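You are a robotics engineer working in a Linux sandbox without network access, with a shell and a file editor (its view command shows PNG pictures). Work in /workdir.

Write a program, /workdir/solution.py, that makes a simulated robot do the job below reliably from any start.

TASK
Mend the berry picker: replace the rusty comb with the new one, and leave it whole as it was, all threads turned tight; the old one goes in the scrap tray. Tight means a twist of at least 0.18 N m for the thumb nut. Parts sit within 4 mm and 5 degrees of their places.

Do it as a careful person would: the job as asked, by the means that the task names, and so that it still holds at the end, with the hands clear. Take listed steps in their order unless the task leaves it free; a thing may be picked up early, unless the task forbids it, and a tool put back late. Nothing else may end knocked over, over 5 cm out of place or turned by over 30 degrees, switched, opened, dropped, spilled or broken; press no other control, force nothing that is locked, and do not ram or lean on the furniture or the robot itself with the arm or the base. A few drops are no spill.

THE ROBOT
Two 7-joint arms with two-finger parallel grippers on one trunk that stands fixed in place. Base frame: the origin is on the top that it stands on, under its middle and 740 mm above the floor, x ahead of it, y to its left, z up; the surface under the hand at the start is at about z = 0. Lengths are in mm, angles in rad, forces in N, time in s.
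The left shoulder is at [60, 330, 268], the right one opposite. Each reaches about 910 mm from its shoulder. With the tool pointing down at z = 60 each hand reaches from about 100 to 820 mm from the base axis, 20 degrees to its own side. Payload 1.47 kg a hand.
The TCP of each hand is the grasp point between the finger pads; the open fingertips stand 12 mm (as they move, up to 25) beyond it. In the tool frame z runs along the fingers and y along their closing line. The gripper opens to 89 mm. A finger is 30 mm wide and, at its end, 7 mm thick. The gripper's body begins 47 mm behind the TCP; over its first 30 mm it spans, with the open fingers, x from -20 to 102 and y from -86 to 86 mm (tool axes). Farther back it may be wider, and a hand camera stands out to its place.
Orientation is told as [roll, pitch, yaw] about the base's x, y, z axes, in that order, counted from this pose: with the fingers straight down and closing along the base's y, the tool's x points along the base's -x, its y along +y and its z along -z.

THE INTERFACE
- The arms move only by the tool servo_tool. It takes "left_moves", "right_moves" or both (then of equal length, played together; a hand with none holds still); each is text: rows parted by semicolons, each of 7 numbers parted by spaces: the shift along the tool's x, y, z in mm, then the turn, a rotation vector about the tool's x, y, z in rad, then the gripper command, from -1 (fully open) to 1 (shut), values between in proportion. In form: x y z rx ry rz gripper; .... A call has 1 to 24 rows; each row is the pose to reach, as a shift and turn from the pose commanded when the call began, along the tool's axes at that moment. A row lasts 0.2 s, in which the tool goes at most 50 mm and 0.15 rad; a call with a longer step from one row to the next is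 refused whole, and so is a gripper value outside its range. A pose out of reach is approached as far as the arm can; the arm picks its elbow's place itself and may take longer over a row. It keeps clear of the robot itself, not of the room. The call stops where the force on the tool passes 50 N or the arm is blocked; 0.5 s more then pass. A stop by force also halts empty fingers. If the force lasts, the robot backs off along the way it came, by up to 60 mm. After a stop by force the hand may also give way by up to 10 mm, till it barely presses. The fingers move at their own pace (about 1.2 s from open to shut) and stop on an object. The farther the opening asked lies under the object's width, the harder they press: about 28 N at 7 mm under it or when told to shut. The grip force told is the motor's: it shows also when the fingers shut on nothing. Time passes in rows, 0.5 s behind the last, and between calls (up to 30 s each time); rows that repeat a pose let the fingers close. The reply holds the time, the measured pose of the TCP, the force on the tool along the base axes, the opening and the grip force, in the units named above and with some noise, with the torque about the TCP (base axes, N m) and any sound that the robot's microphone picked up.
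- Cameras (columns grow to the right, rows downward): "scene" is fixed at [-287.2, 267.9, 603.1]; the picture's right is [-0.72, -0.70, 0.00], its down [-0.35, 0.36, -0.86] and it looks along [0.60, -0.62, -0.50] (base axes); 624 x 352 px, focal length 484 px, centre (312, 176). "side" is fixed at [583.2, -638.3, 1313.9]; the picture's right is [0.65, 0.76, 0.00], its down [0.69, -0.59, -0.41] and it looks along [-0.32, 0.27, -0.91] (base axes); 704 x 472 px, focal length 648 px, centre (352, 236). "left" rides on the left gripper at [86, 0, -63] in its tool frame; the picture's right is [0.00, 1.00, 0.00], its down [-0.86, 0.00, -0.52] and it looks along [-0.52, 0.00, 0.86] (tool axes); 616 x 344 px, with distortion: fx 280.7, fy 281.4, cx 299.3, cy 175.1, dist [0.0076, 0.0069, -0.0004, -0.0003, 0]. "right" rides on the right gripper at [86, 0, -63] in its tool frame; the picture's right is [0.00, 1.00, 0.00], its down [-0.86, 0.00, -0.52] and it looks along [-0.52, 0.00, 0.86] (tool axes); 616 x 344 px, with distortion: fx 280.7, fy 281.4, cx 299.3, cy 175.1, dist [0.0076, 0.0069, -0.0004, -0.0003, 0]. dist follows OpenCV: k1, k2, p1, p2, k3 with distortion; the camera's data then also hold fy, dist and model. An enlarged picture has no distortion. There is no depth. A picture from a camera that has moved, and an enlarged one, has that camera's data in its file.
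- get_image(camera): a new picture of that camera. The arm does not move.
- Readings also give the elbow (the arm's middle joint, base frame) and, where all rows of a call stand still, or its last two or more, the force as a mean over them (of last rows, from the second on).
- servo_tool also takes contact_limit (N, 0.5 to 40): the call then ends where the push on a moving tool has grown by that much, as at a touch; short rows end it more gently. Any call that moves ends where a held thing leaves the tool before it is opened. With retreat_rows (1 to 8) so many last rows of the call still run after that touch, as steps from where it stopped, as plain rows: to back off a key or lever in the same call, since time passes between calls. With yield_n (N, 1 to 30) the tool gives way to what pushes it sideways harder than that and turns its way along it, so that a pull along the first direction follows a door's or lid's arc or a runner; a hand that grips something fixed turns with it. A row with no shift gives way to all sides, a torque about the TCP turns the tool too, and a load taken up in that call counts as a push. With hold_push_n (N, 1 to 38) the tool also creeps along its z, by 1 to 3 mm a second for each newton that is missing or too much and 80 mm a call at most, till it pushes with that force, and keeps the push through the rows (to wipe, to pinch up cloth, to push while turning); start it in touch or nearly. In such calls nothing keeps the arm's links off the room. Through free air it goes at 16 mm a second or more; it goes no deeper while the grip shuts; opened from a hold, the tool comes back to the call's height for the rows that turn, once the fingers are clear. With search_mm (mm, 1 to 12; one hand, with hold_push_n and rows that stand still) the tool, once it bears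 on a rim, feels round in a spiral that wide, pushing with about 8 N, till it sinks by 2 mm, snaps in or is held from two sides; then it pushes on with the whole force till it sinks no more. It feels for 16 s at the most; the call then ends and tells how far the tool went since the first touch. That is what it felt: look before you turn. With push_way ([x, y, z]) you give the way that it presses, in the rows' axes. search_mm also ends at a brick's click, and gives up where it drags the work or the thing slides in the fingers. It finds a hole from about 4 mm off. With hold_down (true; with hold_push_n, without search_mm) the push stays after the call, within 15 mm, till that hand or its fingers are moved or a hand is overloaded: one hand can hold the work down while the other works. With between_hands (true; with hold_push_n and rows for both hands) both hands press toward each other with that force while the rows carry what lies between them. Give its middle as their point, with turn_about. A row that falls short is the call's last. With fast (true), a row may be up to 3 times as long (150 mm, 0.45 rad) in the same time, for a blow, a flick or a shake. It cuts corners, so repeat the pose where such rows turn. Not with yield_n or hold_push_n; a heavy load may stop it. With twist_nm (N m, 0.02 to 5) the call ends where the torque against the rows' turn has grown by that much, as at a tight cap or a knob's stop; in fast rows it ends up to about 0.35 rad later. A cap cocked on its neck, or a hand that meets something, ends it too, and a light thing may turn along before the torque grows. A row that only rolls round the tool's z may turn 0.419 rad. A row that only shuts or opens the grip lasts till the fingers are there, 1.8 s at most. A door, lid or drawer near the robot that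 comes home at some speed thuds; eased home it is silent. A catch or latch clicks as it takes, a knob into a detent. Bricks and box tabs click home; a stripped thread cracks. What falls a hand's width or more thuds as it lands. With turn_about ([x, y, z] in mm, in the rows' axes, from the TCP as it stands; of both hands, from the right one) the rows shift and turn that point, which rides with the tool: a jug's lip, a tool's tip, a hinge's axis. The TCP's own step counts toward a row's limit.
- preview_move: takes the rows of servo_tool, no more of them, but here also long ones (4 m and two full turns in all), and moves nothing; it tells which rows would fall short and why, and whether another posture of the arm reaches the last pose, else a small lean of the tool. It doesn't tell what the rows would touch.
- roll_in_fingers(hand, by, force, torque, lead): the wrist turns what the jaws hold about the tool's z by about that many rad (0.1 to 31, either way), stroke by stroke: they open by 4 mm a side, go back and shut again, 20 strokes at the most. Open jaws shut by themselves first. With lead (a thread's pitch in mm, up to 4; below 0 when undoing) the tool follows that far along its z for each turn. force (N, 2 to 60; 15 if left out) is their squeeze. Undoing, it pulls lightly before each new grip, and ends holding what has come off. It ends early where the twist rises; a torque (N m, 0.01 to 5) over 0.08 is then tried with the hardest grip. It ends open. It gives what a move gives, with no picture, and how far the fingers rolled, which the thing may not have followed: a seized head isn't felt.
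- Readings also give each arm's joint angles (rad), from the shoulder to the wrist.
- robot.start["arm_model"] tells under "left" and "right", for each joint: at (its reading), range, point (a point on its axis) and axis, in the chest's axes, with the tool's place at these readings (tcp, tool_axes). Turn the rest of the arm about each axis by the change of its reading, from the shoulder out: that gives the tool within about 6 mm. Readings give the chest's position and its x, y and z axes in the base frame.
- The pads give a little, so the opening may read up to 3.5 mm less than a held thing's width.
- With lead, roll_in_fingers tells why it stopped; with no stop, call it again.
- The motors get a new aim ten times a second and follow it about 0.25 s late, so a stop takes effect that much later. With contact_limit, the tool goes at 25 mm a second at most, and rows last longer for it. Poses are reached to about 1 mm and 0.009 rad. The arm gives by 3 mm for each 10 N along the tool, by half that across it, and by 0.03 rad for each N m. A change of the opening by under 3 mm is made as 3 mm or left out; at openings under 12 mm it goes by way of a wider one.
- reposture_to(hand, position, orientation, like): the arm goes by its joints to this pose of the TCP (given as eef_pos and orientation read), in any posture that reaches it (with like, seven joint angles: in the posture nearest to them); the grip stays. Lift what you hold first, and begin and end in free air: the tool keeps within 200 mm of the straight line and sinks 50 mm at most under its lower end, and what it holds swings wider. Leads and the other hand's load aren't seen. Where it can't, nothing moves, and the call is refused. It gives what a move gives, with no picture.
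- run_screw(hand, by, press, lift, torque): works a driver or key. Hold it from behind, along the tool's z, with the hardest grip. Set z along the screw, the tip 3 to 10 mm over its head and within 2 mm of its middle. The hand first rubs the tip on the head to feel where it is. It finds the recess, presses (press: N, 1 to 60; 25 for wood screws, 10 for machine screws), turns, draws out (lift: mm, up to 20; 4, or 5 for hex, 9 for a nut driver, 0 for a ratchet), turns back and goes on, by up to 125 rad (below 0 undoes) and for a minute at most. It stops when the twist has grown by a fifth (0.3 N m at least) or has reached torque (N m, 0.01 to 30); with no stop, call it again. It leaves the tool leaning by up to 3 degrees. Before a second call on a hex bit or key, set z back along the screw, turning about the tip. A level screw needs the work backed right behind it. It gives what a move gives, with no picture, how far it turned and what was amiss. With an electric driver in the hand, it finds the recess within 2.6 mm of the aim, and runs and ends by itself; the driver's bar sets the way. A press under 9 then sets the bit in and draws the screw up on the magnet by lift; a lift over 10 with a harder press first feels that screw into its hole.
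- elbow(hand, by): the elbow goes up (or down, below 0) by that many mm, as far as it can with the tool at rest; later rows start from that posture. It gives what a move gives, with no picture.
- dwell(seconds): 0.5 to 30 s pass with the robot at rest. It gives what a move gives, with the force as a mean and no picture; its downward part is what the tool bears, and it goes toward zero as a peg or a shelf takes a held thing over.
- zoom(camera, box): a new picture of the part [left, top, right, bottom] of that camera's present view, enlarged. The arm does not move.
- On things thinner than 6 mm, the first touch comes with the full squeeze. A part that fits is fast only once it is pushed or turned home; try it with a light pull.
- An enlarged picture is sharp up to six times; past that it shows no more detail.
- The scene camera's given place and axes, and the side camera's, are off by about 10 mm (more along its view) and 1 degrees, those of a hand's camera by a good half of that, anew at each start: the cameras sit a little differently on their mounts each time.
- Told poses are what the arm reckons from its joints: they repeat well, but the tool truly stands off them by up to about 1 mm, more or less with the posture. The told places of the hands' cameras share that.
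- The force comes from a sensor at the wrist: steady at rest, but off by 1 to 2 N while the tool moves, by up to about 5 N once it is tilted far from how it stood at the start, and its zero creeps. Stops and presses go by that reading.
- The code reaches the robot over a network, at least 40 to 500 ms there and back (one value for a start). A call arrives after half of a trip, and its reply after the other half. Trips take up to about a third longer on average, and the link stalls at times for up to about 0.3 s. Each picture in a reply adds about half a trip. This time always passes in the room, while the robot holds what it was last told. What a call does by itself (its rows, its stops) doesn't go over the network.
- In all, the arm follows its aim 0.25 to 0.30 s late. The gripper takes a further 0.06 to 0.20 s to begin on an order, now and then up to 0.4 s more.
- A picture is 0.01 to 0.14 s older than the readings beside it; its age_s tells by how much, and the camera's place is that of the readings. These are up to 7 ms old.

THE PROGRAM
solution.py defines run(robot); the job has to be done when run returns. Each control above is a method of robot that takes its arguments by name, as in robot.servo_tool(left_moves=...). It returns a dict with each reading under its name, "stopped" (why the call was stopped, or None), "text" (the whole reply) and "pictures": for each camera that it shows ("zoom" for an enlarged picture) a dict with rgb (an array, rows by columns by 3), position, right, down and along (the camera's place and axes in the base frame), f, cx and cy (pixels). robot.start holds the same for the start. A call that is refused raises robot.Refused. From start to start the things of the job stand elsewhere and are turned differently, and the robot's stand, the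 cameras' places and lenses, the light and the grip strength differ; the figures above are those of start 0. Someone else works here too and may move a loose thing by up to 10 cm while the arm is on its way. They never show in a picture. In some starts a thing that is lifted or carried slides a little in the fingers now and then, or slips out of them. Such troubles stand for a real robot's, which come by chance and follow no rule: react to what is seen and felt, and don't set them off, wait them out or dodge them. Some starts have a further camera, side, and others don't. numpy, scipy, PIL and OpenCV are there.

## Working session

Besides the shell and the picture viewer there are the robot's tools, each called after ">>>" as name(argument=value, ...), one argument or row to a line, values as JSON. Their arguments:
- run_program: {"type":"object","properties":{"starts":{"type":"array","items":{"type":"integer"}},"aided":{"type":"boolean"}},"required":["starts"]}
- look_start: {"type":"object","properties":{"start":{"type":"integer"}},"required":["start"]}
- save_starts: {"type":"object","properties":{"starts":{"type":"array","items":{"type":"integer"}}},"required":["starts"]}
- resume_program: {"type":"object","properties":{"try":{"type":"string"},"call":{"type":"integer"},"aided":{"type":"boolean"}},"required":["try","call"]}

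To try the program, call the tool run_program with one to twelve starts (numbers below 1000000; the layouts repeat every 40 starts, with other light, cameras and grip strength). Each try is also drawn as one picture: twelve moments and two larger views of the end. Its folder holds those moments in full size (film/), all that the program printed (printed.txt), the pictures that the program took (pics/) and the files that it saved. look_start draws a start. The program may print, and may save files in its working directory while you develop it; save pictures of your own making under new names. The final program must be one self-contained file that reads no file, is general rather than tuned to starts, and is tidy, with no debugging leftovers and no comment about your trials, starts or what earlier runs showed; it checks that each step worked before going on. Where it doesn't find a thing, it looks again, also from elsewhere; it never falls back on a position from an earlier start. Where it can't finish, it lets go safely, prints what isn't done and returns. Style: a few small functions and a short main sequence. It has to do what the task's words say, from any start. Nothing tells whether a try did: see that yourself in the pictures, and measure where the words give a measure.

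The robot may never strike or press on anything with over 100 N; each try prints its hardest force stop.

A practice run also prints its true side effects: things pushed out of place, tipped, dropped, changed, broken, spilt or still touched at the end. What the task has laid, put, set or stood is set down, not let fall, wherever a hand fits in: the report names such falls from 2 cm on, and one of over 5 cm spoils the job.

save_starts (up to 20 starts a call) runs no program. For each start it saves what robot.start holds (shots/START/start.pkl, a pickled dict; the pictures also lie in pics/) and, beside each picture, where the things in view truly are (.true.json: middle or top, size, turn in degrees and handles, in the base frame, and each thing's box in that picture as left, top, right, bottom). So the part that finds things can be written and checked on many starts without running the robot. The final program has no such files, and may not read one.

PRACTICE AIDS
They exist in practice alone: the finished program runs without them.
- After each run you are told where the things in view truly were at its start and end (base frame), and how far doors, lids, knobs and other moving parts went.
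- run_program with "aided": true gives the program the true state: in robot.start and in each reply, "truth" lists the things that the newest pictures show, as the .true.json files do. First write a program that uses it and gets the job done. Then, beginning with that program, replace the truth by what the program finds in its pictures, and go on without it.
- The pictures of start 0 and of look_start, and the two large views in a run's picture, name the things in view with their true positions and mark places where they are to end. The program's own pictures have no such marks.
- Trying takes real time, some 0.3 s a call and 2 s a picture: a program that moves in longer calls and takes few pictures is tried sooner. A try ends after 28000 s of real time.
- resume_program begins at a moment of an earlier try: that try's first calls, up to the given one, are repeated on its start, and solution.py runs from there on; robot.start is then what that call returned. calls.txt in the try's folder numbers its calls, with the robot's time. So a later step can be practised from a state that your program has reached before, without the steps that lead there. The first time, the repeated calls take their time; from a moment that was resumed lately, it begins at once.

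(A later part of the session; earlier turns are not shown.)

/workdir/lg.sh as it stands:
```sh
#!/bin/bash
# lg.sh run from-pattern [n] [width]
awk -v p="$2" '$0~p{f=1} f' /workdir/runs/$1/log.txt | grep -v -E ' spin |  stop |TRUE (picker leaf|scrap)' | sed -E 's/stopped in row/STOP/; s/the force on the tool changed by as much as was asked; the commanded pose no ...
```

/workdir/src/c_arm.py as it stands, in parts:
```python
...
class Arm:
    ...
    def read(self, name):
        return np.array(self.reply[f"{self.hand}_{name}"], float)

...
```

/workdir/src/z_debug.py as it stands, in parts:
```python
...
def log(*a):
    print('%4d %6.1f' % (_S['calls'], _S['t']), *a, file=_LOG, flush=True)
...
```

```bash
cd /workdir && awk '/== 7 hood/{f=1} /== 8/{f=0} f' runs/022_start42/log.txt | sed -E 's/stopped in row/STOP/; s/the force on the tool changed by as much as was asked; the commanded pose now lies.*//; s/, / /g; s/ +/ /g' | grep -E 'in hand|search|TROUB|TRUE picker (hood|sole)|holes studs|feel (1[0-9][0-9]|9)|stop' | cut -c1-170 | head -60; for r in runs/022_start*; do grep BREAK $r/log.txt | sed 's/np.float64//g; s/[()]//g' | cut -c13-; done
```

```text
 481 974.0 holes studs 0.49 [[0.49 0.36] [0.49 0.39]] [[0.12 0.25] [0.12 0.75]] 92.5
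 484 978.7 feel 199.0 True [187.4 96.1 198.8] [-0.001 -0.004 0.263] F[0.0 0.3 0.2] T[-0.05 0.0 -0.01] w34.4 g0.0 
 489 985.2 feel 139.0 True [189.9 96.0 139.0] [0.002 -0.001 0.253] F[-0.4 0.0 0.3] T[-0.01 -0.07 0.0] w34.4 g0.1 
 505 1005.0 in hand hood [[0.39 0.46 -1.25] [0.25 0.47 -1.25]] [190.5 95.4 196.4] [0.0 -0.002 0.258] F[-0.1 0.1 -1.4] T[-0.01 0.0 0.0] w14.0 g28.2 
 506 1009.0 TRUE picker hood (215.0 -100.0 146.0) -90.0 0
 510 1011.7 in hand hood [[0.24 -0.66 0.25] [0.24 -0.61 0.25]] [211.0 -101.0 196.0] [0.002 0.0 0.005] F[0.3 0.4 -1.4] T[-0.07 0.07 0.0] w14.0 g28.1 
 511 1015.1 TRUE picker hood (214.0 -100.0 79.0) -90.0 4
 512 1016.3 TRUE picker hood (214.0 -100.0 74.0) -90.0 4
 514 1020.5 TRUE picker hood (214.0 -100.0 65.0) -90.0 4
 514 1020.5 feel 119.5 True [211.6 -100.9 119.4] [0.0 -0.002 0.005] F[0.0 0.5 -1.3] T[-0.07 0.01 0.0] w14.0 g28.0 
 515 1022.0 TRUE picker hood (214.0 -100.0 55.0) -90.0 4
 515 1022.0 feel 110.0 True [211.5 -100.8 109.7] [0.0 0.0 0.005] F[-0.4 0.4 -1.2] T[-0.06 -0.04 0.0] w14.0 g28.3 
 516 1023.6 stop left [211.7 -101.1 109.7] [0.0 0.0 0.007] F[-0.2 0.3 -1.0] T[-0.05 -0.03 0.0] w14.0 g28.1 STOP 4 (left hand): 
 517 1024.9 TRUE picker hood (214.0 -101.0 55.0) -90.0 3
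 517 1024.9 feel 96.0 False [211.7 -101.1 109.5] [-0.002 -0.003 0.005] F[0.0 0.2 -0.6] T[-0.11 -0.07 -0.04] w14.0 g27.9 
 518 1026.5 TRUE picker hood (214.0 -100.0 73.0) -90.0 4
 518 1026.5 feel 127.0 True [212.0 -100.6 127.2] [-0.002 -0.002 0.005] F[-0.4 0.2 -0.8] T[-0.04 -0.05 -0.01] w14.0 g28.2 
 519 1028.0 TRUE picker hood (214.0 -100.0 142.0) -90.0 4
 520 1029.3 TRUE picker hood (214.0 -100.0 141.0) -90.0 4
 523 1030.7 in hand hood [[0.3 0.04 1.75] [0.18 -0.03 1.75]] [212.4 -100.6 195.6] [0.0 -0.002 0.005] F[-0.1 0.2 -1.4] T[-0.05 0.0 -0.01] w14.0 g28.1 
 524 1033.0 TRUE picker hood (214.0 -100.0 143.0) -90.0 4
 525 1035.4 TRUE picker hood (191.0 96.0 142.0) -75.0 4
 526 1036.7 TRUE picker hood (191.0 96.0 143.0) -75.0 4
 529 1038.1 in hand hood [[-0.55 0.11 0.0] [-0.39 0.02 0.0]] [189.6 95.2 196.9] [0.0 0.0 0.264] F[-0.2 0.2 -1.5] T[-0.03 -0.02 0.01] w14.0 g27.9 
 530 1044.9 TRUE picker hood (191.0 96.0 50.0) -75.0 4
 531 1046.1 TRUE picker hood (191.0 97.0 45.0) -75.0 4
 531 1046.1 feel 99.7 True [189.0 95.5 99.6] [0.0 0.002 0.262] F[-0.5 -0.1 -1.1] T[0.0 -0.07 0.01] w14.0 g28.1 
 532 1048.0 TRUE picker hood (191.0 96.0 43.0) -75.0 4
 532 1048.0 stop left [189.5 94.6 97.2] [0.0 0.0 0.262] F[-0.1 0.7 -1.5] T[-0.12 -0.02 0.0] w14.0 g28.0 STOP 6 (left hand): 
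 534 1050.9 TRUE picker hood (192.0 96.0 39.0) -75.0 0
 535 1052.6 TROUBLE the hood did not go onto the studs [189.0 94.9 190.5] [-0.003 0.0 0.263] F[-0.5 0.3 0.2] T[-0.06 -0.09 0.0] w23.6 g0.1 
 545 1065.4 holes studs 0.50 [[0.46 0.38] [0.54 0.41]] [[0.0 0.0] [0.0 0.62]] 92.62
 548 1070.5 feel 199.0 True [188.8 96.2 198.3] [-0.004 0.005 0.262] F[0.0 0.4 0.5] T[-0.07 0.0 -0.01] w34.4 g0.0 
 553 1077.2 feel 139.0 True [188.2 95.4 138.4] [0.0 0.006 0.26] F[-0.7 0.3 0.6] T[-0.05 -0.11 -0.01] w34.4 g0.1 
 565 1094.1 TRUE picker hood (191.0 96.0 147.0) -75.0 0
 569 1096.8 in hand hood [[0.89 -0.04 -0.5] [0.6 -0.06 -0.5]] [188.2 94.6 196.7] [0.002 -0.002 0.262] F[-0.3 0.4 -1.3] T[-0.06 -0.03 -0.01] w14.0 g27.8 
 570 1100.9 TRUE picker hood (213.0 -100.0 145.0) -90.0 2
 571 1102.3 TRUE picker hood (213.0 -100.0 144.0) -90.0 2
 574 1103.6 in hand hood [[0.32 -0.18 1.5] [0.2 -0.04 1.5]] [210.7 -100.6 197.2] [0.002 -0.004 0.005] F[-0.4 0.2 -1.5] T[-0.04 -0.03 0.01] w14.0 g28.0 
 575 1106.1 TRUE picker hood (214.0 -100.0 83.0) -90.0 2
 576 1108.1 TRUE picker hood (215.0 -101.0 77.0) -90.0 2
 578 1110.5 TRUE picker hood (213.0 -100.0 77.0) -90.0 2
 579 1111.9 TRUE picker hood (213.0 -100.0 78.0) -90.0 2
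 580 1113.0 TRUE picker hood (215.0 -100.0 77.0) -89.0 2
 581 1114.4 TRUE picker hood (214.0 -100.0 77.0) -89.0 2
 582 1117.0 TRUE picker hood (214.0 -100.0 69.0) -89.0 2
 582 1117.0 feel 121.5 True [211.7 -100.0 121.6] [0.0 -0.003 0.014] F[0.2 -0.2 -1.5] T[0.03 0.04 0.01] w14.0 g27.9 
 583 1118.5 TRUE picker hood (214.0 -100.0 59.0) -89.0 2
 583 1118.5 feel 112.0 True [211.7 -100.4 111.8] [0.0 -0.003 0.014] F[-0.2 0.1 -1.1] T[-0.03 -0.01 0.0] w14.0 g28.2 
 584 1121.1 TRUE picker hood (215.0 -100.0 53.0) -89.0 2
 584 1121.1 stop left [211.9 -101.0 105.6] [-0.002 -0.005 0.014] F[-0.1 0.0 -1.1] T[-0.04 -0.01 -0.01] w14.0 g27.5 STOP 9 (left hand): 
 585 1122.5 TRUE picker hood (214.0 -100.0 53.0) -89.0 2
 585 1122.5 feel 98.0 False [211.9 -100.6 106.0] [-0.005 0.0 0.014] F[-0.8 0.2 0.3] T[0.02 -0.14 0.0] w14.0 g28.4 
 586 1124.4 TRUE picker hood (215.0 -101.0 76.0) -89.0 2
 586 1124.4 feel 129.0 True [212.3 -100.8 128.8] [-0.007 0.002 0.014] F[-0.4 1.0 -1.2] T[-0.16 -0.03 -0.01] w14.0 g27.5 
 587 1125.9 TRUE picker hood (214.0 -100.0 145.0) -89.0 2
 588 1127.3 TRUE picker hood (214.0 -100.0 144.0) -89.0 2
 591 1128.6 in hand hood [[-0.13 0.12 -0.0] [0.25 0.13 -0.0]] [212.1 -100.4 197.3] [-0.007 0.002 0.014] F[-0.4 0.4 -1.6] T[-0.07 -0.03 0.0] w14.0 g27.9 
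 592 1132.0 TRUE picker hood (193.0 97.0 145.0) -75.0 2
 593 1133.4 TRUE picker hood (193.0 97.0 146.0) -75.0 2
  BREAK [-0.18, -0.13, -0.21, -0.07, -0.13, -0.05, -0.09, -0.1, -0.08, -0.14] [27.5, 27.5, 27.5, 27.5]
  BREAK [-0.12, -0.06, -0.24, -0.35, -0.46, -0.49, -0.4, -0.33, -0.3, -0.26] [27.5, 26.8, 26.8, 26.8]
  BREAK [-0.24, -0.15, -0.19, -0.15, -0.22, -0.15, -0.13, -0.17, -0.14, -0.09] [27.9, 27.9, 27.9, 27.9]
  BREAK [-0.42, -0.3, -0.3, -0.31, -0.33, -0.23, -0.26, -0.26, -0.18, -0.19] [26.7, 26.7, 26.7, 26.7]
  BREAK [-0.29, -0.16, -0.15, -0.17, -0.18, -0.19, -0.12, -0.09, -0.11, -0.1] [27.9, 27.9, 27.9, 27.9]
  BREAK [-0.11, -0.11, -0.03, 0.05, -0.27, -0.4, -0.44, -0.46, -0.3, -0.3] [27.9, 27.3, 26.7, 26.7]
  BREAK [-0.25, -0.16, -0.24, -0.19, -0.09, -0.13, -0.14, -0.16, -0.1, -0.1] [28.4, 28.4, 28.4, 28.4]
  BREAK [-0.07, 0.0, -0.02, -0.24, -0.37, -0.37, -0.35, -0.31, -0.3, -0.24] [28.1, 26.7, 26.7, 26.7]
  BREAK [-0.08, -0.09, -0.04, -0.19, -0.33, -0.28, -0.26, -0.16, -0.32, -0.23] [28.1, 26.9, 26.9, 26.9]
  BREAK [-0.24, -0.22, -0.22, -0.16, -0.15, -0.14, -0.11, -0.1, -0.03, -0.01] [28.8, 28.8, 28.3, 27.6]
```

```bash
cd /workdir && for r in runs/022_start*; do echo "== $r: $(grep 'TRUE scrap tray' $r/log.txt | awk '{print $1,$6,$7,$9}' | tr '\n' '|') new: $(awk '/grasp new/{exit} /TRUE new comb/{print $1,$6,$7,$9}' $r/log.txt | tr '\n' '|')"; done; ./lg.sh 022_start61 '^  *8[5-9] ' 50 170 | grep -v exact
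```

```text
== runs/022_start42: 1 (263.0, -524.0, -71.0| new: 1 (314.0, -296.0, 117.0|450 (313.0, -297.0, 117.0|
== runs/022_start43: 5 (179.0, -188.0, -96.0| new: 1 (214.0, 70.0, 89.0|
== runs/022_start45: 1 (373.0, -173.0, -79.0| new: 1 (240.0, 55.0, -159.0|
== runs/022_start48: 14 (95.0, -514.0, -123.0| new: 1 (218.0, -264.0, 166.0|323 (218.0, -265.0, 166.0|
== runs/022_start49: 1 (274.0, -160.0, -68.0| new: 1 (121.0, 57.0, -1.0|
== runs/022_start54: 1 (236.0, -523.0, -71.0|261 (235.0, -523.0, -71.0| new: 1 (257.0, -315.0, 107.0|
== runs/022_start58: 2 (218.0, -512.0, -67.0| new: 1 (256.0, -269.0, 119.0|311 (257.0, -268.0, 118.0|
== runs/022_start61: 1 (354.0, -180.0, -93.0| new: 1 (130.0, 91.0, 73.0|
== runs/022_start62: 1 (197.0, -170.0, -86.0| new: 1 (135.0, 76.0, 95.0|
== runs/022_start65: 1 (223.0, -502.0, -65.0| new: 1 (232.0, -297.0, 153.0|311 (232.0, -298.0, 153.0|
== runs/022_start74: 14 (158.0, -496.0, -77.0| new: 1 (217.0, -300.0, 51.0|
== runs/022_start75: 1 (262.0, -174.0, -101.0| new: 1 (181.0, 65.0, 99.0|
 85 238.6 TRUE thumb nut (432.0 -417.0 169.0) -93.0 0
 88 241.4 holes thumb nut 0.79 [[0.79 0.24]] [[-0.75 0.0]] 0.0
 88 241.4 in hand thumb nut [[-0.63 0.41 -0.0]] [432.7 -417.5 189.4] [-0.004 -0.002 2.557] F[0.1 -0.5 0.1] T[0.08 0.02 0.01] w28.1 g28.0 
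 89 247.9 TRUE thumb nut (432.0 -417.0 73.0) -93.0 0
 90 250.7 TRUE thumb nut (432.0 -417.0 9.0) -102.0 0
 91 252.1 feel 38.0 False [432.6 -417.7 56.9] [-0.004 -0.002 2.557] F[0.1 -0.2 0.1] T[0.03 0.02 0.01] w0.0 g22.5 
 91 252.1 TROUBLE the thumb nut has slipped out [432.6 -417.7 56.9] [-0.004 -0.002 2.557] F[0.1 -0.2 0.1] T[0.03 0.02 0.01] w0.0 g22.5 
 97 265.5 on studs thumb nut [(0.98 [-3.64 92.72 -0.0]) (0.85 [191.36 11.72 -0.0]) (0.84 [254.36 17.72 -0.0]) (0.74 [233.36 -24.28 -0.0])]
 98 265.5 way thumb nut 5.65 0
 100 274.0 feel 190.0 True [432.6 -417.4 189.6] [0.003 0.003 -2.157] F[-0.1 -0.2 0.4] T[0.03 0.0 0.01] w48.1 g0.0 
 102 275.5 holes thumb nut 0.81 [[0.81 0.23]] [[-0.38 -0.5]] 0.0
 104 282.9 feel 78.0 True [432.2 -418.2 77.4] [0.0 -0.002 -2.155] F[-0.2 -0.2 0.1] T[0.03 -0.01 0.0] w48.1 g0.1 
 106 284.3 holes thumb nut 0.82 [[0.82 0.21]] [[0.0 0.5]] 0.0
 106 284.3 rise thumb nut 0.0 -1.25
 109 289.0 TRUE thumb nut (407.0 -467.0 9.0) -102.0 0
 110 290.4 TRUE thumb nut (405.0 -472.0 9.0) -102.0 0
 111 293.8 feel 28.0 True [432.3 -417.7 28.0] [0.002 -0.002 -2.155] F[0.2 -0.2 0.1] T[0.03 0.04 0.01] w42.9 g0.0 
 112 296.0 grasp thumb nut [432.4 -417.6 28.1] [0.002 0.0 -2.155] F[0.1 -0.2 0.0] T[0.04 0.02 0.01] w0.0 g22.3 
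 112 296.0 TROUBLE the jaws did not shut squarely on the thumb nut [432.4 -417.6 28.1] [0.002 0.0 -2.155] F[0.1 -0.2 0.0] T[0.04 0.02 0.01] w0.0 g22.3 
 117 306.8 on studs thumb nut [(0.97 [-3.64 92.72 -0.0]) (0.85 [191.36 11.72 -0.0]) (0.83 [254.36 17.72 -0.0]) (0.75 [233.36 -24.28 -0.0])]
 119 306.8 way thumb nut 5.65 0
 121 315.3 feel 190.0 True [432.3 -417.1 190.1] [-0.002 0.005 -2.152] F[-0.1 -0.1 -0.2] T[0.02 0.0 0.0] w48.1 g0.1 
 123 316.7 holes thumb nut 0.35 [[0.13 0.12]] None None
 128 324.3 lookout thumb nut [(0.98 [405.0 -471.0 0.0] 0.0) (0.91 [402.0 -468.0 0.0] 68) (0.77 [51.0 -588.0 0.0] 68) (0.76 [144.0 -597.0 0.0] 0.0)]
 129 324.3 way thumb nut 3.77 0
 131 330.0 feel 190.0 True [405.6 -471.5 189.9] [-0.002 -0.004 -2.513] F[-0.1 0.3 0.7] T[-0.03 -0.02 0.0] w47.5 g0.0 
 133 331.5 holes thumb nut 0.82 [[0.82 0.27]] [[-0.62 -0.62]] 0.0
 135 338.9 feel 78.0 True [404.4 -471.9 78.1] [0.002 -0.002 -2.515] F[0.1 0.0 -0.1] T[0.02 0.03 0.01] w47.5 g0.1 
 137 340.4 holes thumb nut 0.83 [[0.83 0.21]] [[-0.25 0.12]] 0.0
 137 340.4 rise thumb nut 0.0 0.5
 142 350.0 feel 28.0 True [404.7 -471.8 27.7] [0.002 0.0 -2.515] F[0.0 -0.3 0.3] T[0.05 0.0 0.01] w42.9 g0.0 
 143 351.8 grasp thumb nut [404.4 -471.7 27.3] [0.002 0.0 -2.515] F[-0.1 -0.2 0.2] T[0.04 -0.01 0.01] w28.9 g27.8 
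 144 354.0 TRUE thumb nut (405.0 -472.0 171.0) -102.0 0
 147 357.0 holes thumb nut 0.82 [[0.82 0.19]] [[-1.0 -0.12]] 0.0
 147 357.0 in hand thumb nut [[-0.88 -0.49 -0.0]] [405.1 -472.1 189.7] [0.002 0.0 -2.515] F[0.1 -0.3 -0.3] T[0.06 0.02 0.01] w28.9 g28.3 
 148 360.9 TRUE thumb nut (435.0 -418.0 171.0) 171.0 1
 151 363.8 holes thumb nut 0.83 [[0.83 0.22]] [[-0.25 -0.25]] 0.0
 151 363.8 in hand thumb nut [[0.04 0.35 -0.0]] [435.1 -418.0 189.7] [0.0 -0.009 2.248] F[-0.1 -0.2 -0.1] T[0.03 -0.01 0.0] w28.9 g27.8 
 152 370.2 TRUE thumb nut (435.0 -419.0 75.0) 171.0 1
 153 374.0 TRUE thumb nut (435.0 -419.0 20.0) 171.0 1
 153 374.0 feel 38.0 True [435.4 -418.7 38.6] [0.0 -0.009 2.248] F[0.3 -0.5 0.3] T[0.09 0.05 0.01] w28.9 g28.0 
 154 377.2 TRUE thumb nut (436.0 -419.0 9.0) 171.0 1
 155 378.7 feel 24.0 False [435.6 -419.0 27.3] [0.0 -0.009 2.248] F[-0.2 -0.1 0.3] T[0.04 0.0 0.01] w28.9 g27.6 
 156 380.4 TRUE thumb nut (436.0 -419.0 9.0) 170.0 0
 157 382.6 == 2 thumb nut off
 160 391.2 TROUBLE the right hand did not get to [219. 296. 232.] [222.0 298.6 228.4] [0.002 -0.008 -1.575] F[0.2 -0.1 0.4] T[0.02 0.05 0.0] w36.7 g0.1 
 164 397.6 Traceback (most recent call last):
 File "solution.py" line 978 in run
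```

```bash
cd /workdir && ./lg.sh 022_start42 '^ *18[4-9] ' 26 170 | grep -v exact; echo; ./lg.sh 022_start42 '== 9' 200 190 | grep -E 'in hand|search|TRUE thumb|feel 1[01]|roll|==' | head -50
```

```text
 186 371.3 holes thumb nut 0.72 [[0.72 0.24]] [[-1.75 -1.38]] 0.0
 186 371.3 in hand thumb nut [[2.14 0.6 -0.0]] [169.6 -146.7 189.4] [0.0 -0.002 0.939] F[-0.4 0.4 0.0] T[-0.08 -0.06 0.0] w28.8 g27.6 
 187 375.1 TRUE thumb nut (296.0 80.0 9.0) -48.0 0
 187 375.1 SOUND ['heard: thud']
 188 376.4 TROUBLE the left hand did not get to [291. 182. 190.] [297.2 124.6 189.7] [0.002 0.004 1.545] F[-0.1 0.5 -0.1] T[-0.09 -0.01 -0.01] w0.0 g22.3 
 193 384.5 on studs thumb nut [(0.98 [-1.37 89.61 0.0]) (0.95 [67.63 167.61 0.0]) (0.9 [-73.37 -135.39 0.0]) (0.85 [301.63 23.61 0.0])]
 194 384.5 way thumb nut 1.88 0
 196 392.0 feel 190.0 True [296.8 122.8 189.5] [0.003 0.003 2.491] F[-0.2 0.2 -0.1] T[-0.03 -0.04 0.0] w48.1 g0.1 
 198 393.4 holes thumb nut 0.35 [[0.22 0.21]] None None
 203 400.2 lookout thumb nut [(0.98 [294.0 81.0 0.0] 0.0) (0.91 [312.0 90.0 0.0] 68) (0.87 [477.0 -150.0 0.0] 0.0) (0.84 [18.0 -33.0 0.0] 0.0)]
 204 400.2 way thumb nut 2.51 0
 206 405.5 feel 190.0 True [294.0 81.3 189.8] [0.002 0.0 2.51] F[-0.4 0.2 0.0] T[-0.03 -0.08 0.01] w48.4 g0.0 
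 208 406.9 holes thumb nut 0.78 [[0.78 0.22]] [[1.25 -1.5]] 0.0
 210 414.0 feel 78.0 True [294.9 79.6 78.1] [0.002 0.0 2.511] F[0.0 0.7 0.5] T[-0.1 -0.01 -0.03] w48.4 g0.0 
 212 415.4 holes thumb nut 0.82 [[0.82 0.21]] [[-0.38 -0.25]] 0.0
 212 415.4 rise thumb nut 0.0 0.25
 217 424.2 feel 28.0 True [294.7 79.4 28.2] [0.002 0.0 2.511] F[-0.2 0.1 0.2] T[-0.02 -0.03 -0.01] w43.2 g0.0 
 218 426.1 TRUE thumb nut (295.0 79.0 9.0) -49.0 1
 218 426.1 grasp thumb nut [294.8 79.4 28.3] [0.002 0.002 2.511] F[-0.3 0.1 0.3] T[0.0 -0.05 -0.01] w28.4 g28.2 
 219 428.2 TRUE thumb nut (295.0 79.0 170.0) -49.0 1
 222 430.8 holes thumb nut 0.79 [[0.79 0.25]] [[-0.62 -1.12]] 0.0
 222 430.8 in hand thumb nut [[0.16 1.28 -0.0]] [294.5 79.3 189.6] [-0.002 0.0 2.513] F[-0.2 -0.2 -0.4] T[0.02 -0.02 -0.02] w28.4 g27.8 
 223 433.5 TRUE thumb nut (292.0 181.0 170.0) -6.0 1
 226 436.2 holes thumb nut 0.80 [[0.8 0.3]] [[-0.75 0.62]] 0.0
 226 436.2 in hand thumb nut [[-0.67 -0.71 0.0]] [291.2 180.7 189.9] [-0.002 0.002 -3.028] F[-0.1 0.1 0.0] T[0.0 -0.02 -0.01] w28.4 g27.8 

 708 1304.2 == 9 thumb nut on
 731 1346.4 TRUE thumb nut (291.0 180.0 9.0) -7.0 0
 732 1348.5 TRUE thumb nut (290.0 180.0 170.0) -7.0 0
 733 1349.8 TRUE thumb nut (291.0 180.0 170.0) -7.0 0
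 735 1351.2 in hand thumb nut [[0.18 1.33 -0.01]] [290.6 179.8 190.7] [-0.004 -0.002 2.625] F[-0.2 0.3 -0.2] T[-0.05 -0.02 -0.01] w26.8 g27.7 
 736 1355.6 TRUE thumb nut (169.0 -146.0 170.0) -67.0 0
 737 1356.9 TRUE thumb nut (169.0 -146.0 170.0) -68.0 0
 739 1358.3 in hand thumb nut [[0.75 -0.0 -0.0]] [169.7 -145.7 189.8] [0.003 0.0 1.567] F[-0.5 0.1 0.8] T[-0.03 -0.08 0.0] w26.8 g27.8 
 740 1360.1 TRUE thumb nut (169.0 -145.0 114.0) -68.0 0
 741 1361.1 TRUE thumb nut (169.0 -144.0 108.0) -68.0 0
 742 1362.5 TRUE thumb nut (169.0 -145.0 108.0) -68.0 0
 743 1365.5 TRUE thumb nut (169.0 -145.0 99.0) -68.0 0
 744 1366.8 feel 119.5 False [169.1 -144.9 119.1] [-0.002 0.0 1.567] F[0.2 -2.1 -0.2] T[0.08 -0.04 0.02] w26.8 g28.1 
 745 1384.4 TRUE thumb nut (169.0 -145.0 98.0) -69.0 0
 745 1384.4 search [169.0 -145.2 118.9] [-0.002 0.005 1.551] F[-1.0 3.7 9.6] T[-0.13 0.08 0.01] w26.8 g27.9 the left tool went since the first touch: [0.0 0.0 0.0]
 746 1385.8 TRUE thumb nut (169.0 -145.0 98.0) -68.0 0
 748 1388.7 feel 114.0 False [169.0 -144.8 119.0] [-0.002 0.009 1.553] F[1.3 -2.6 -0.4] T[-0.01 -0.07 0.01] w26.8 g28.5 
 768 1417.8 feel 118.0 True [167.6 -145.0 118.3] [0.003 0.002 2.197] F[-0.7 0.1 0.8] T[-0.03 -0.1 0.0] w36.7 g0.0 
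 770 1427.8 TRUE thumb nut (169.0 -145.0 98.0) 79.0 0
 771 1436.9 TRUE thumb nut (169.0 -145.0 97.0) -132.0 0
 772 1445.9 TRUE thumb nut (169.0 -145.0 97.0) 28.0 0
 773 1454.7 TRUE thumb nut (169.0 -145.0 96.0) 178.0 0
 774 1464.0 TRUE thumb nut (169.0 -146.0 96.0) -33.0 0
 775 1473.1 TRUE thumb nut (169.0 -146.0 95.0) 121.0 0
 776 1482.4 TRUE thumb nut (169.0 -146.0 94.0) -78.0 0
 777 1491.3 TRUE thumb nut (169.0 -146.0 94.0) 73.0 0
 778 1500.8 TRUE thumb nut (169.0 -146.0 93.0) -141.0 0
 779 1509.2 TRUE thumb nut (169.0 -146.0 93.0) 7.0 0
 780 1514.0 TRUE thumb nut (169.0 -146.0 92.0) -94.0 0
 784 1531.4 TRUE thumb nut (169.0 -146.0 92.0) -105.0 0
 784 1531.4 roll [169.4 -145.0 111.6] [0.0 -0.002 1.71] F[-0.4 0.4 0.6] T[-0.07 -0.07 0.0] w41.9 g0.0 fingers rolled: 0.157 | strokes: 2 | stopped: the twist at the wrist rose to the torque 
 788 1549.4 TRUE thumb nut (169.0 -145.0 92.0) -108.0 0
 788 1549.4 roll [169.3 -144.6 111.9] [-0.003 -0.002 1.653] F[-0.5 0.2 0.4] T[-0.05 -0.09 0.0] w43.2 g0.1 fingers rolled: 0.262 | strokes: 2 | stopped: the twist at the wrist rose to the tor
 794 1558.3 == 10 thumb nut on
 817 1595.1 TRUE thumb nut (344.0 214.0 9.0) 29.0 0
 818 1597.2 TRUE thumb nut (344.0 214.0 171.0) 29.0 0
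 819 1598.5 TRUE thumb nut (344.0 213.0 171.0) 29.0 0
 821 1599.8 in hand thumb nut [[0.13 0.75 -0.0]] [343.0 213.7 190.8] [-0.005 0.002 2.81] F[-0.3 0.4 0.5] T[-0.07 -0.04 -0.01] w28.8 g27.8 
 822 1604.0 TRUE thumb nut (169.0 -55.0 170.0) -42.0 1
 823 1605.4 TRUE thumb nut (169.0 -55.0 171.0) -42.0 1
 825 1606.7 in hand thumb nut [[0.87 0.38 0.0]] [169.6 -53.9 190.4] [0.003 0.0 1.573] F[-0.1 0.1 0.3] T[-0.03 -0.01 0.01] w28.8 g27.5 
 826 1608.6 TRUE thumb nut (169.0 -53.0 114.0) -42.0 1
 827 1609.7 TRUE thumb nut (169.0 -53.0 109.0) -43.0 1
 829 1614.1 TRUE thumb nut (169.0 -53.0 98.0) -42.0 0
 830 1615.5 feel 119.5 False [169.5 -52.1 118.2] [0.0 0.0 1.566] F[-0.1 -0.1 0.9] T[0.04 -0.08 0.01] w28.8 g27.7 
 831 1633.0 TRUE thumb nut (170.0 -52.0 99.0) -43.0 1
 831 1633.0 TRUE thumb nut (170.0 -144.0 94.0) -108.0 1
 831 1633.0 search [170.8 -50.3 118.3] [0.01 0.021 1.537] F[-8.4 -6.0 6.1] T[-0.35 0.13 0.0] w28.8 g27.9 the left tool went since the first touch: [1.5 1.9 0.1]
 832 1634.4 TRUE thumb nut (171.0 -51.0 99.0) -43.0 1
 832 1634.4 TRUE thumb nut (171.0 -144.0 94.0) -108.0 1
```

```bash
cd /workdir && python3 -c "
from PIL import Image
im=Image.open('runs/022_start54/film.png'); im.crop((0,615,1280,980)).save('/tmp/a.png')"; ./lg.sh 022_start54 '^ *26[0-9] ' 24 150 | grep -v exact; python3 - <<'EOF'
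import glob,re,collections,numpy as np
D=collections.defaultdict(list)
for f in glob.glob('/workdir/runs/022_start*/log.txt'):
    L=open(f).read().split('\n')
    for i,l in enumerate(L):
        m=re.search(r'holes (new comb|rusty comb|thumb nut|hood|handle|studs|picker) ([\d.]+)',l)
        if m and 'None None' not in l:
            D[(m.group(1),'in hand' in L[i+1])].append(float(m.group(2)))
for k,v in sorted(D.items()): print(k,len(v),np.percentile(v,[0,5,25,50,100]).round(2))
EOF
```

```text
 261 535.5 TRUE rusty comb (296.0 -441.0 31.0) -74.0 25
 262 536.6 TRUE rusty comb (309.0 -442.0 25.0) -70.0 19
 262 536.6 TROUBLE the right hand did not get to [ 274. -510. 140.] [296.5 -477.6 140.2] [0.005 0.003 -1.325] F[0.4 0.3 0.3] T[-0.03 0.06 -0.01] w0.0 
 267 543.5 on studs rusty comb [(0.9 [167.95 -324.86 0.39]) (0.76 [122.95 -297.86 2.22]) (0.74 [146.95 -342.86 4.05]) (0.72 [152.95 -381.86 5.36])]
 269 543.5 way rusty comb -1.57 0
 271 552.3 feel 190.0 True [296.9 -477.3 189.7] [-0.002 0.002 -1.328] F[0.3 0.4 0.0] T[-0.07 0.04 0.01] w52.5 g0.0 
 274 553.4 holes rusty comb 0.35 [[0.22 0.21] [0.21 0.21]] None None
 279 560.6 lookout rusty comb [(0.95 [348.0 -426.0 0.39] 0.0) (0.8 [354.0 -429.0 0.39] 68) (0.65 [324.0 -435.0 3.01] 0.0) (0.56 [336.0 -438.0 3.01] 68
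 280 560.6 way rusty comb 1.57 0
 282 569.0 feel 190.0 True [348.1 -425.6 189.7] [0.0 -0.004 1.964] F[0.5 0.3 0.5] T[-0.03 0.08 -0.01] w52.1 g0.0 
 285 570.1 holes rusty comb 0.54 [[0.67 0.19] [0.44 0.22]] [[-2.5 -2.0] [1.0 0.88]] 93.42
 287 576.3 feel 81.0 True [347.4 -425.5 80.6] [-0.002 -0.003 1.918] F[0.5 0.1 0.4] T[-0.02 0.07 0.0] w52.1 g0.1 
 290 577.4 holes rusty comb 0.39 [[0.6 0.15] [0.27 0.26]] [[-0.12 0.0] [-0.38 2.25]] 94.2
 290 577.4 rise rusty comb 0.0 3.5
 300 589.5 feel 34.5 False [348.2 -427.5 40.3] [0.004 0.002 1.915] F[0.3 0.3 1.2] T[-0.05 0.07 -0.01] w46.9 g1.0 
 300 589.5 TROUBLE something is in the way at the rusty comb [348.2 -427.5 40.3] [0.004 0.002 1.915] F[0.3 0.3 1.2] T[-0.05 0.07 -0.01] w46.9 g1.0 
 306 601.6 on studs rusty comb [(0.91 [167.95 -324.86 0.39]) (0.78 [122.95 -297.86 2.22]) (0.76 [137.95 -327.86 1.31]) (0.74 [143.95 -342.86 4.19])]
 307 601.6 way rusty comb -1.57 0
 310 612.1 feel 190.0 True [347.2 -427.8 190.4] [-0.002 -0.002 -1.229] F[0.3 0.4 0.4] T[-0.06 0.04 -0.01] w52.1 g0.0 
 313 613.2 holes rusty comb 0.53 [[0.49 0.21] [0.58 0.19]] [[0.88 -0.75] [0.12 -0.88]] 92.14
 315 619.3 feel 84.5 True [348.0 -428.6 84.4] [-0.004 -0.002 -1.218] F[0.3 0.2 0.4] T[-0.03 0.06 0.0] w52.1 g0.0 
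('handle', False) 12 [0.77 0.78 0.78 0.8  0.82]
('handle', True) 28 [0.72 0.73 0.77 0.78 0.82]
('hood', False) 14 [0.7  0.71 0.72 0.73 0.75]
('hood', True) 36 [0.51 0.55 0.65 0.66 0.71]
('new comb', False) 12 [0.63 0.69 0.75 0.75 0.8 ]
('new comb', True) 11 [0.35 0.36 0.49 0.58 0.63]
('picker', False) 127 [0.35 0.41 0.52 0.62 0.73]
('rusty comb', False) 8 [0.39 0.39 0.41 0.49 0.59]
('rusty comb', True) 11 [0.7  0.71 0.73 0.74 0.76]
('studs', False) 130 [0.35 0.37 0.43 0.49 0.64]
('thumb nut', False) 104 [0.57 0.6  0.64 0.67 0.83]
('thumb nut', True) 61 [0.58 0.64 0.75 0.78 0.83]
```

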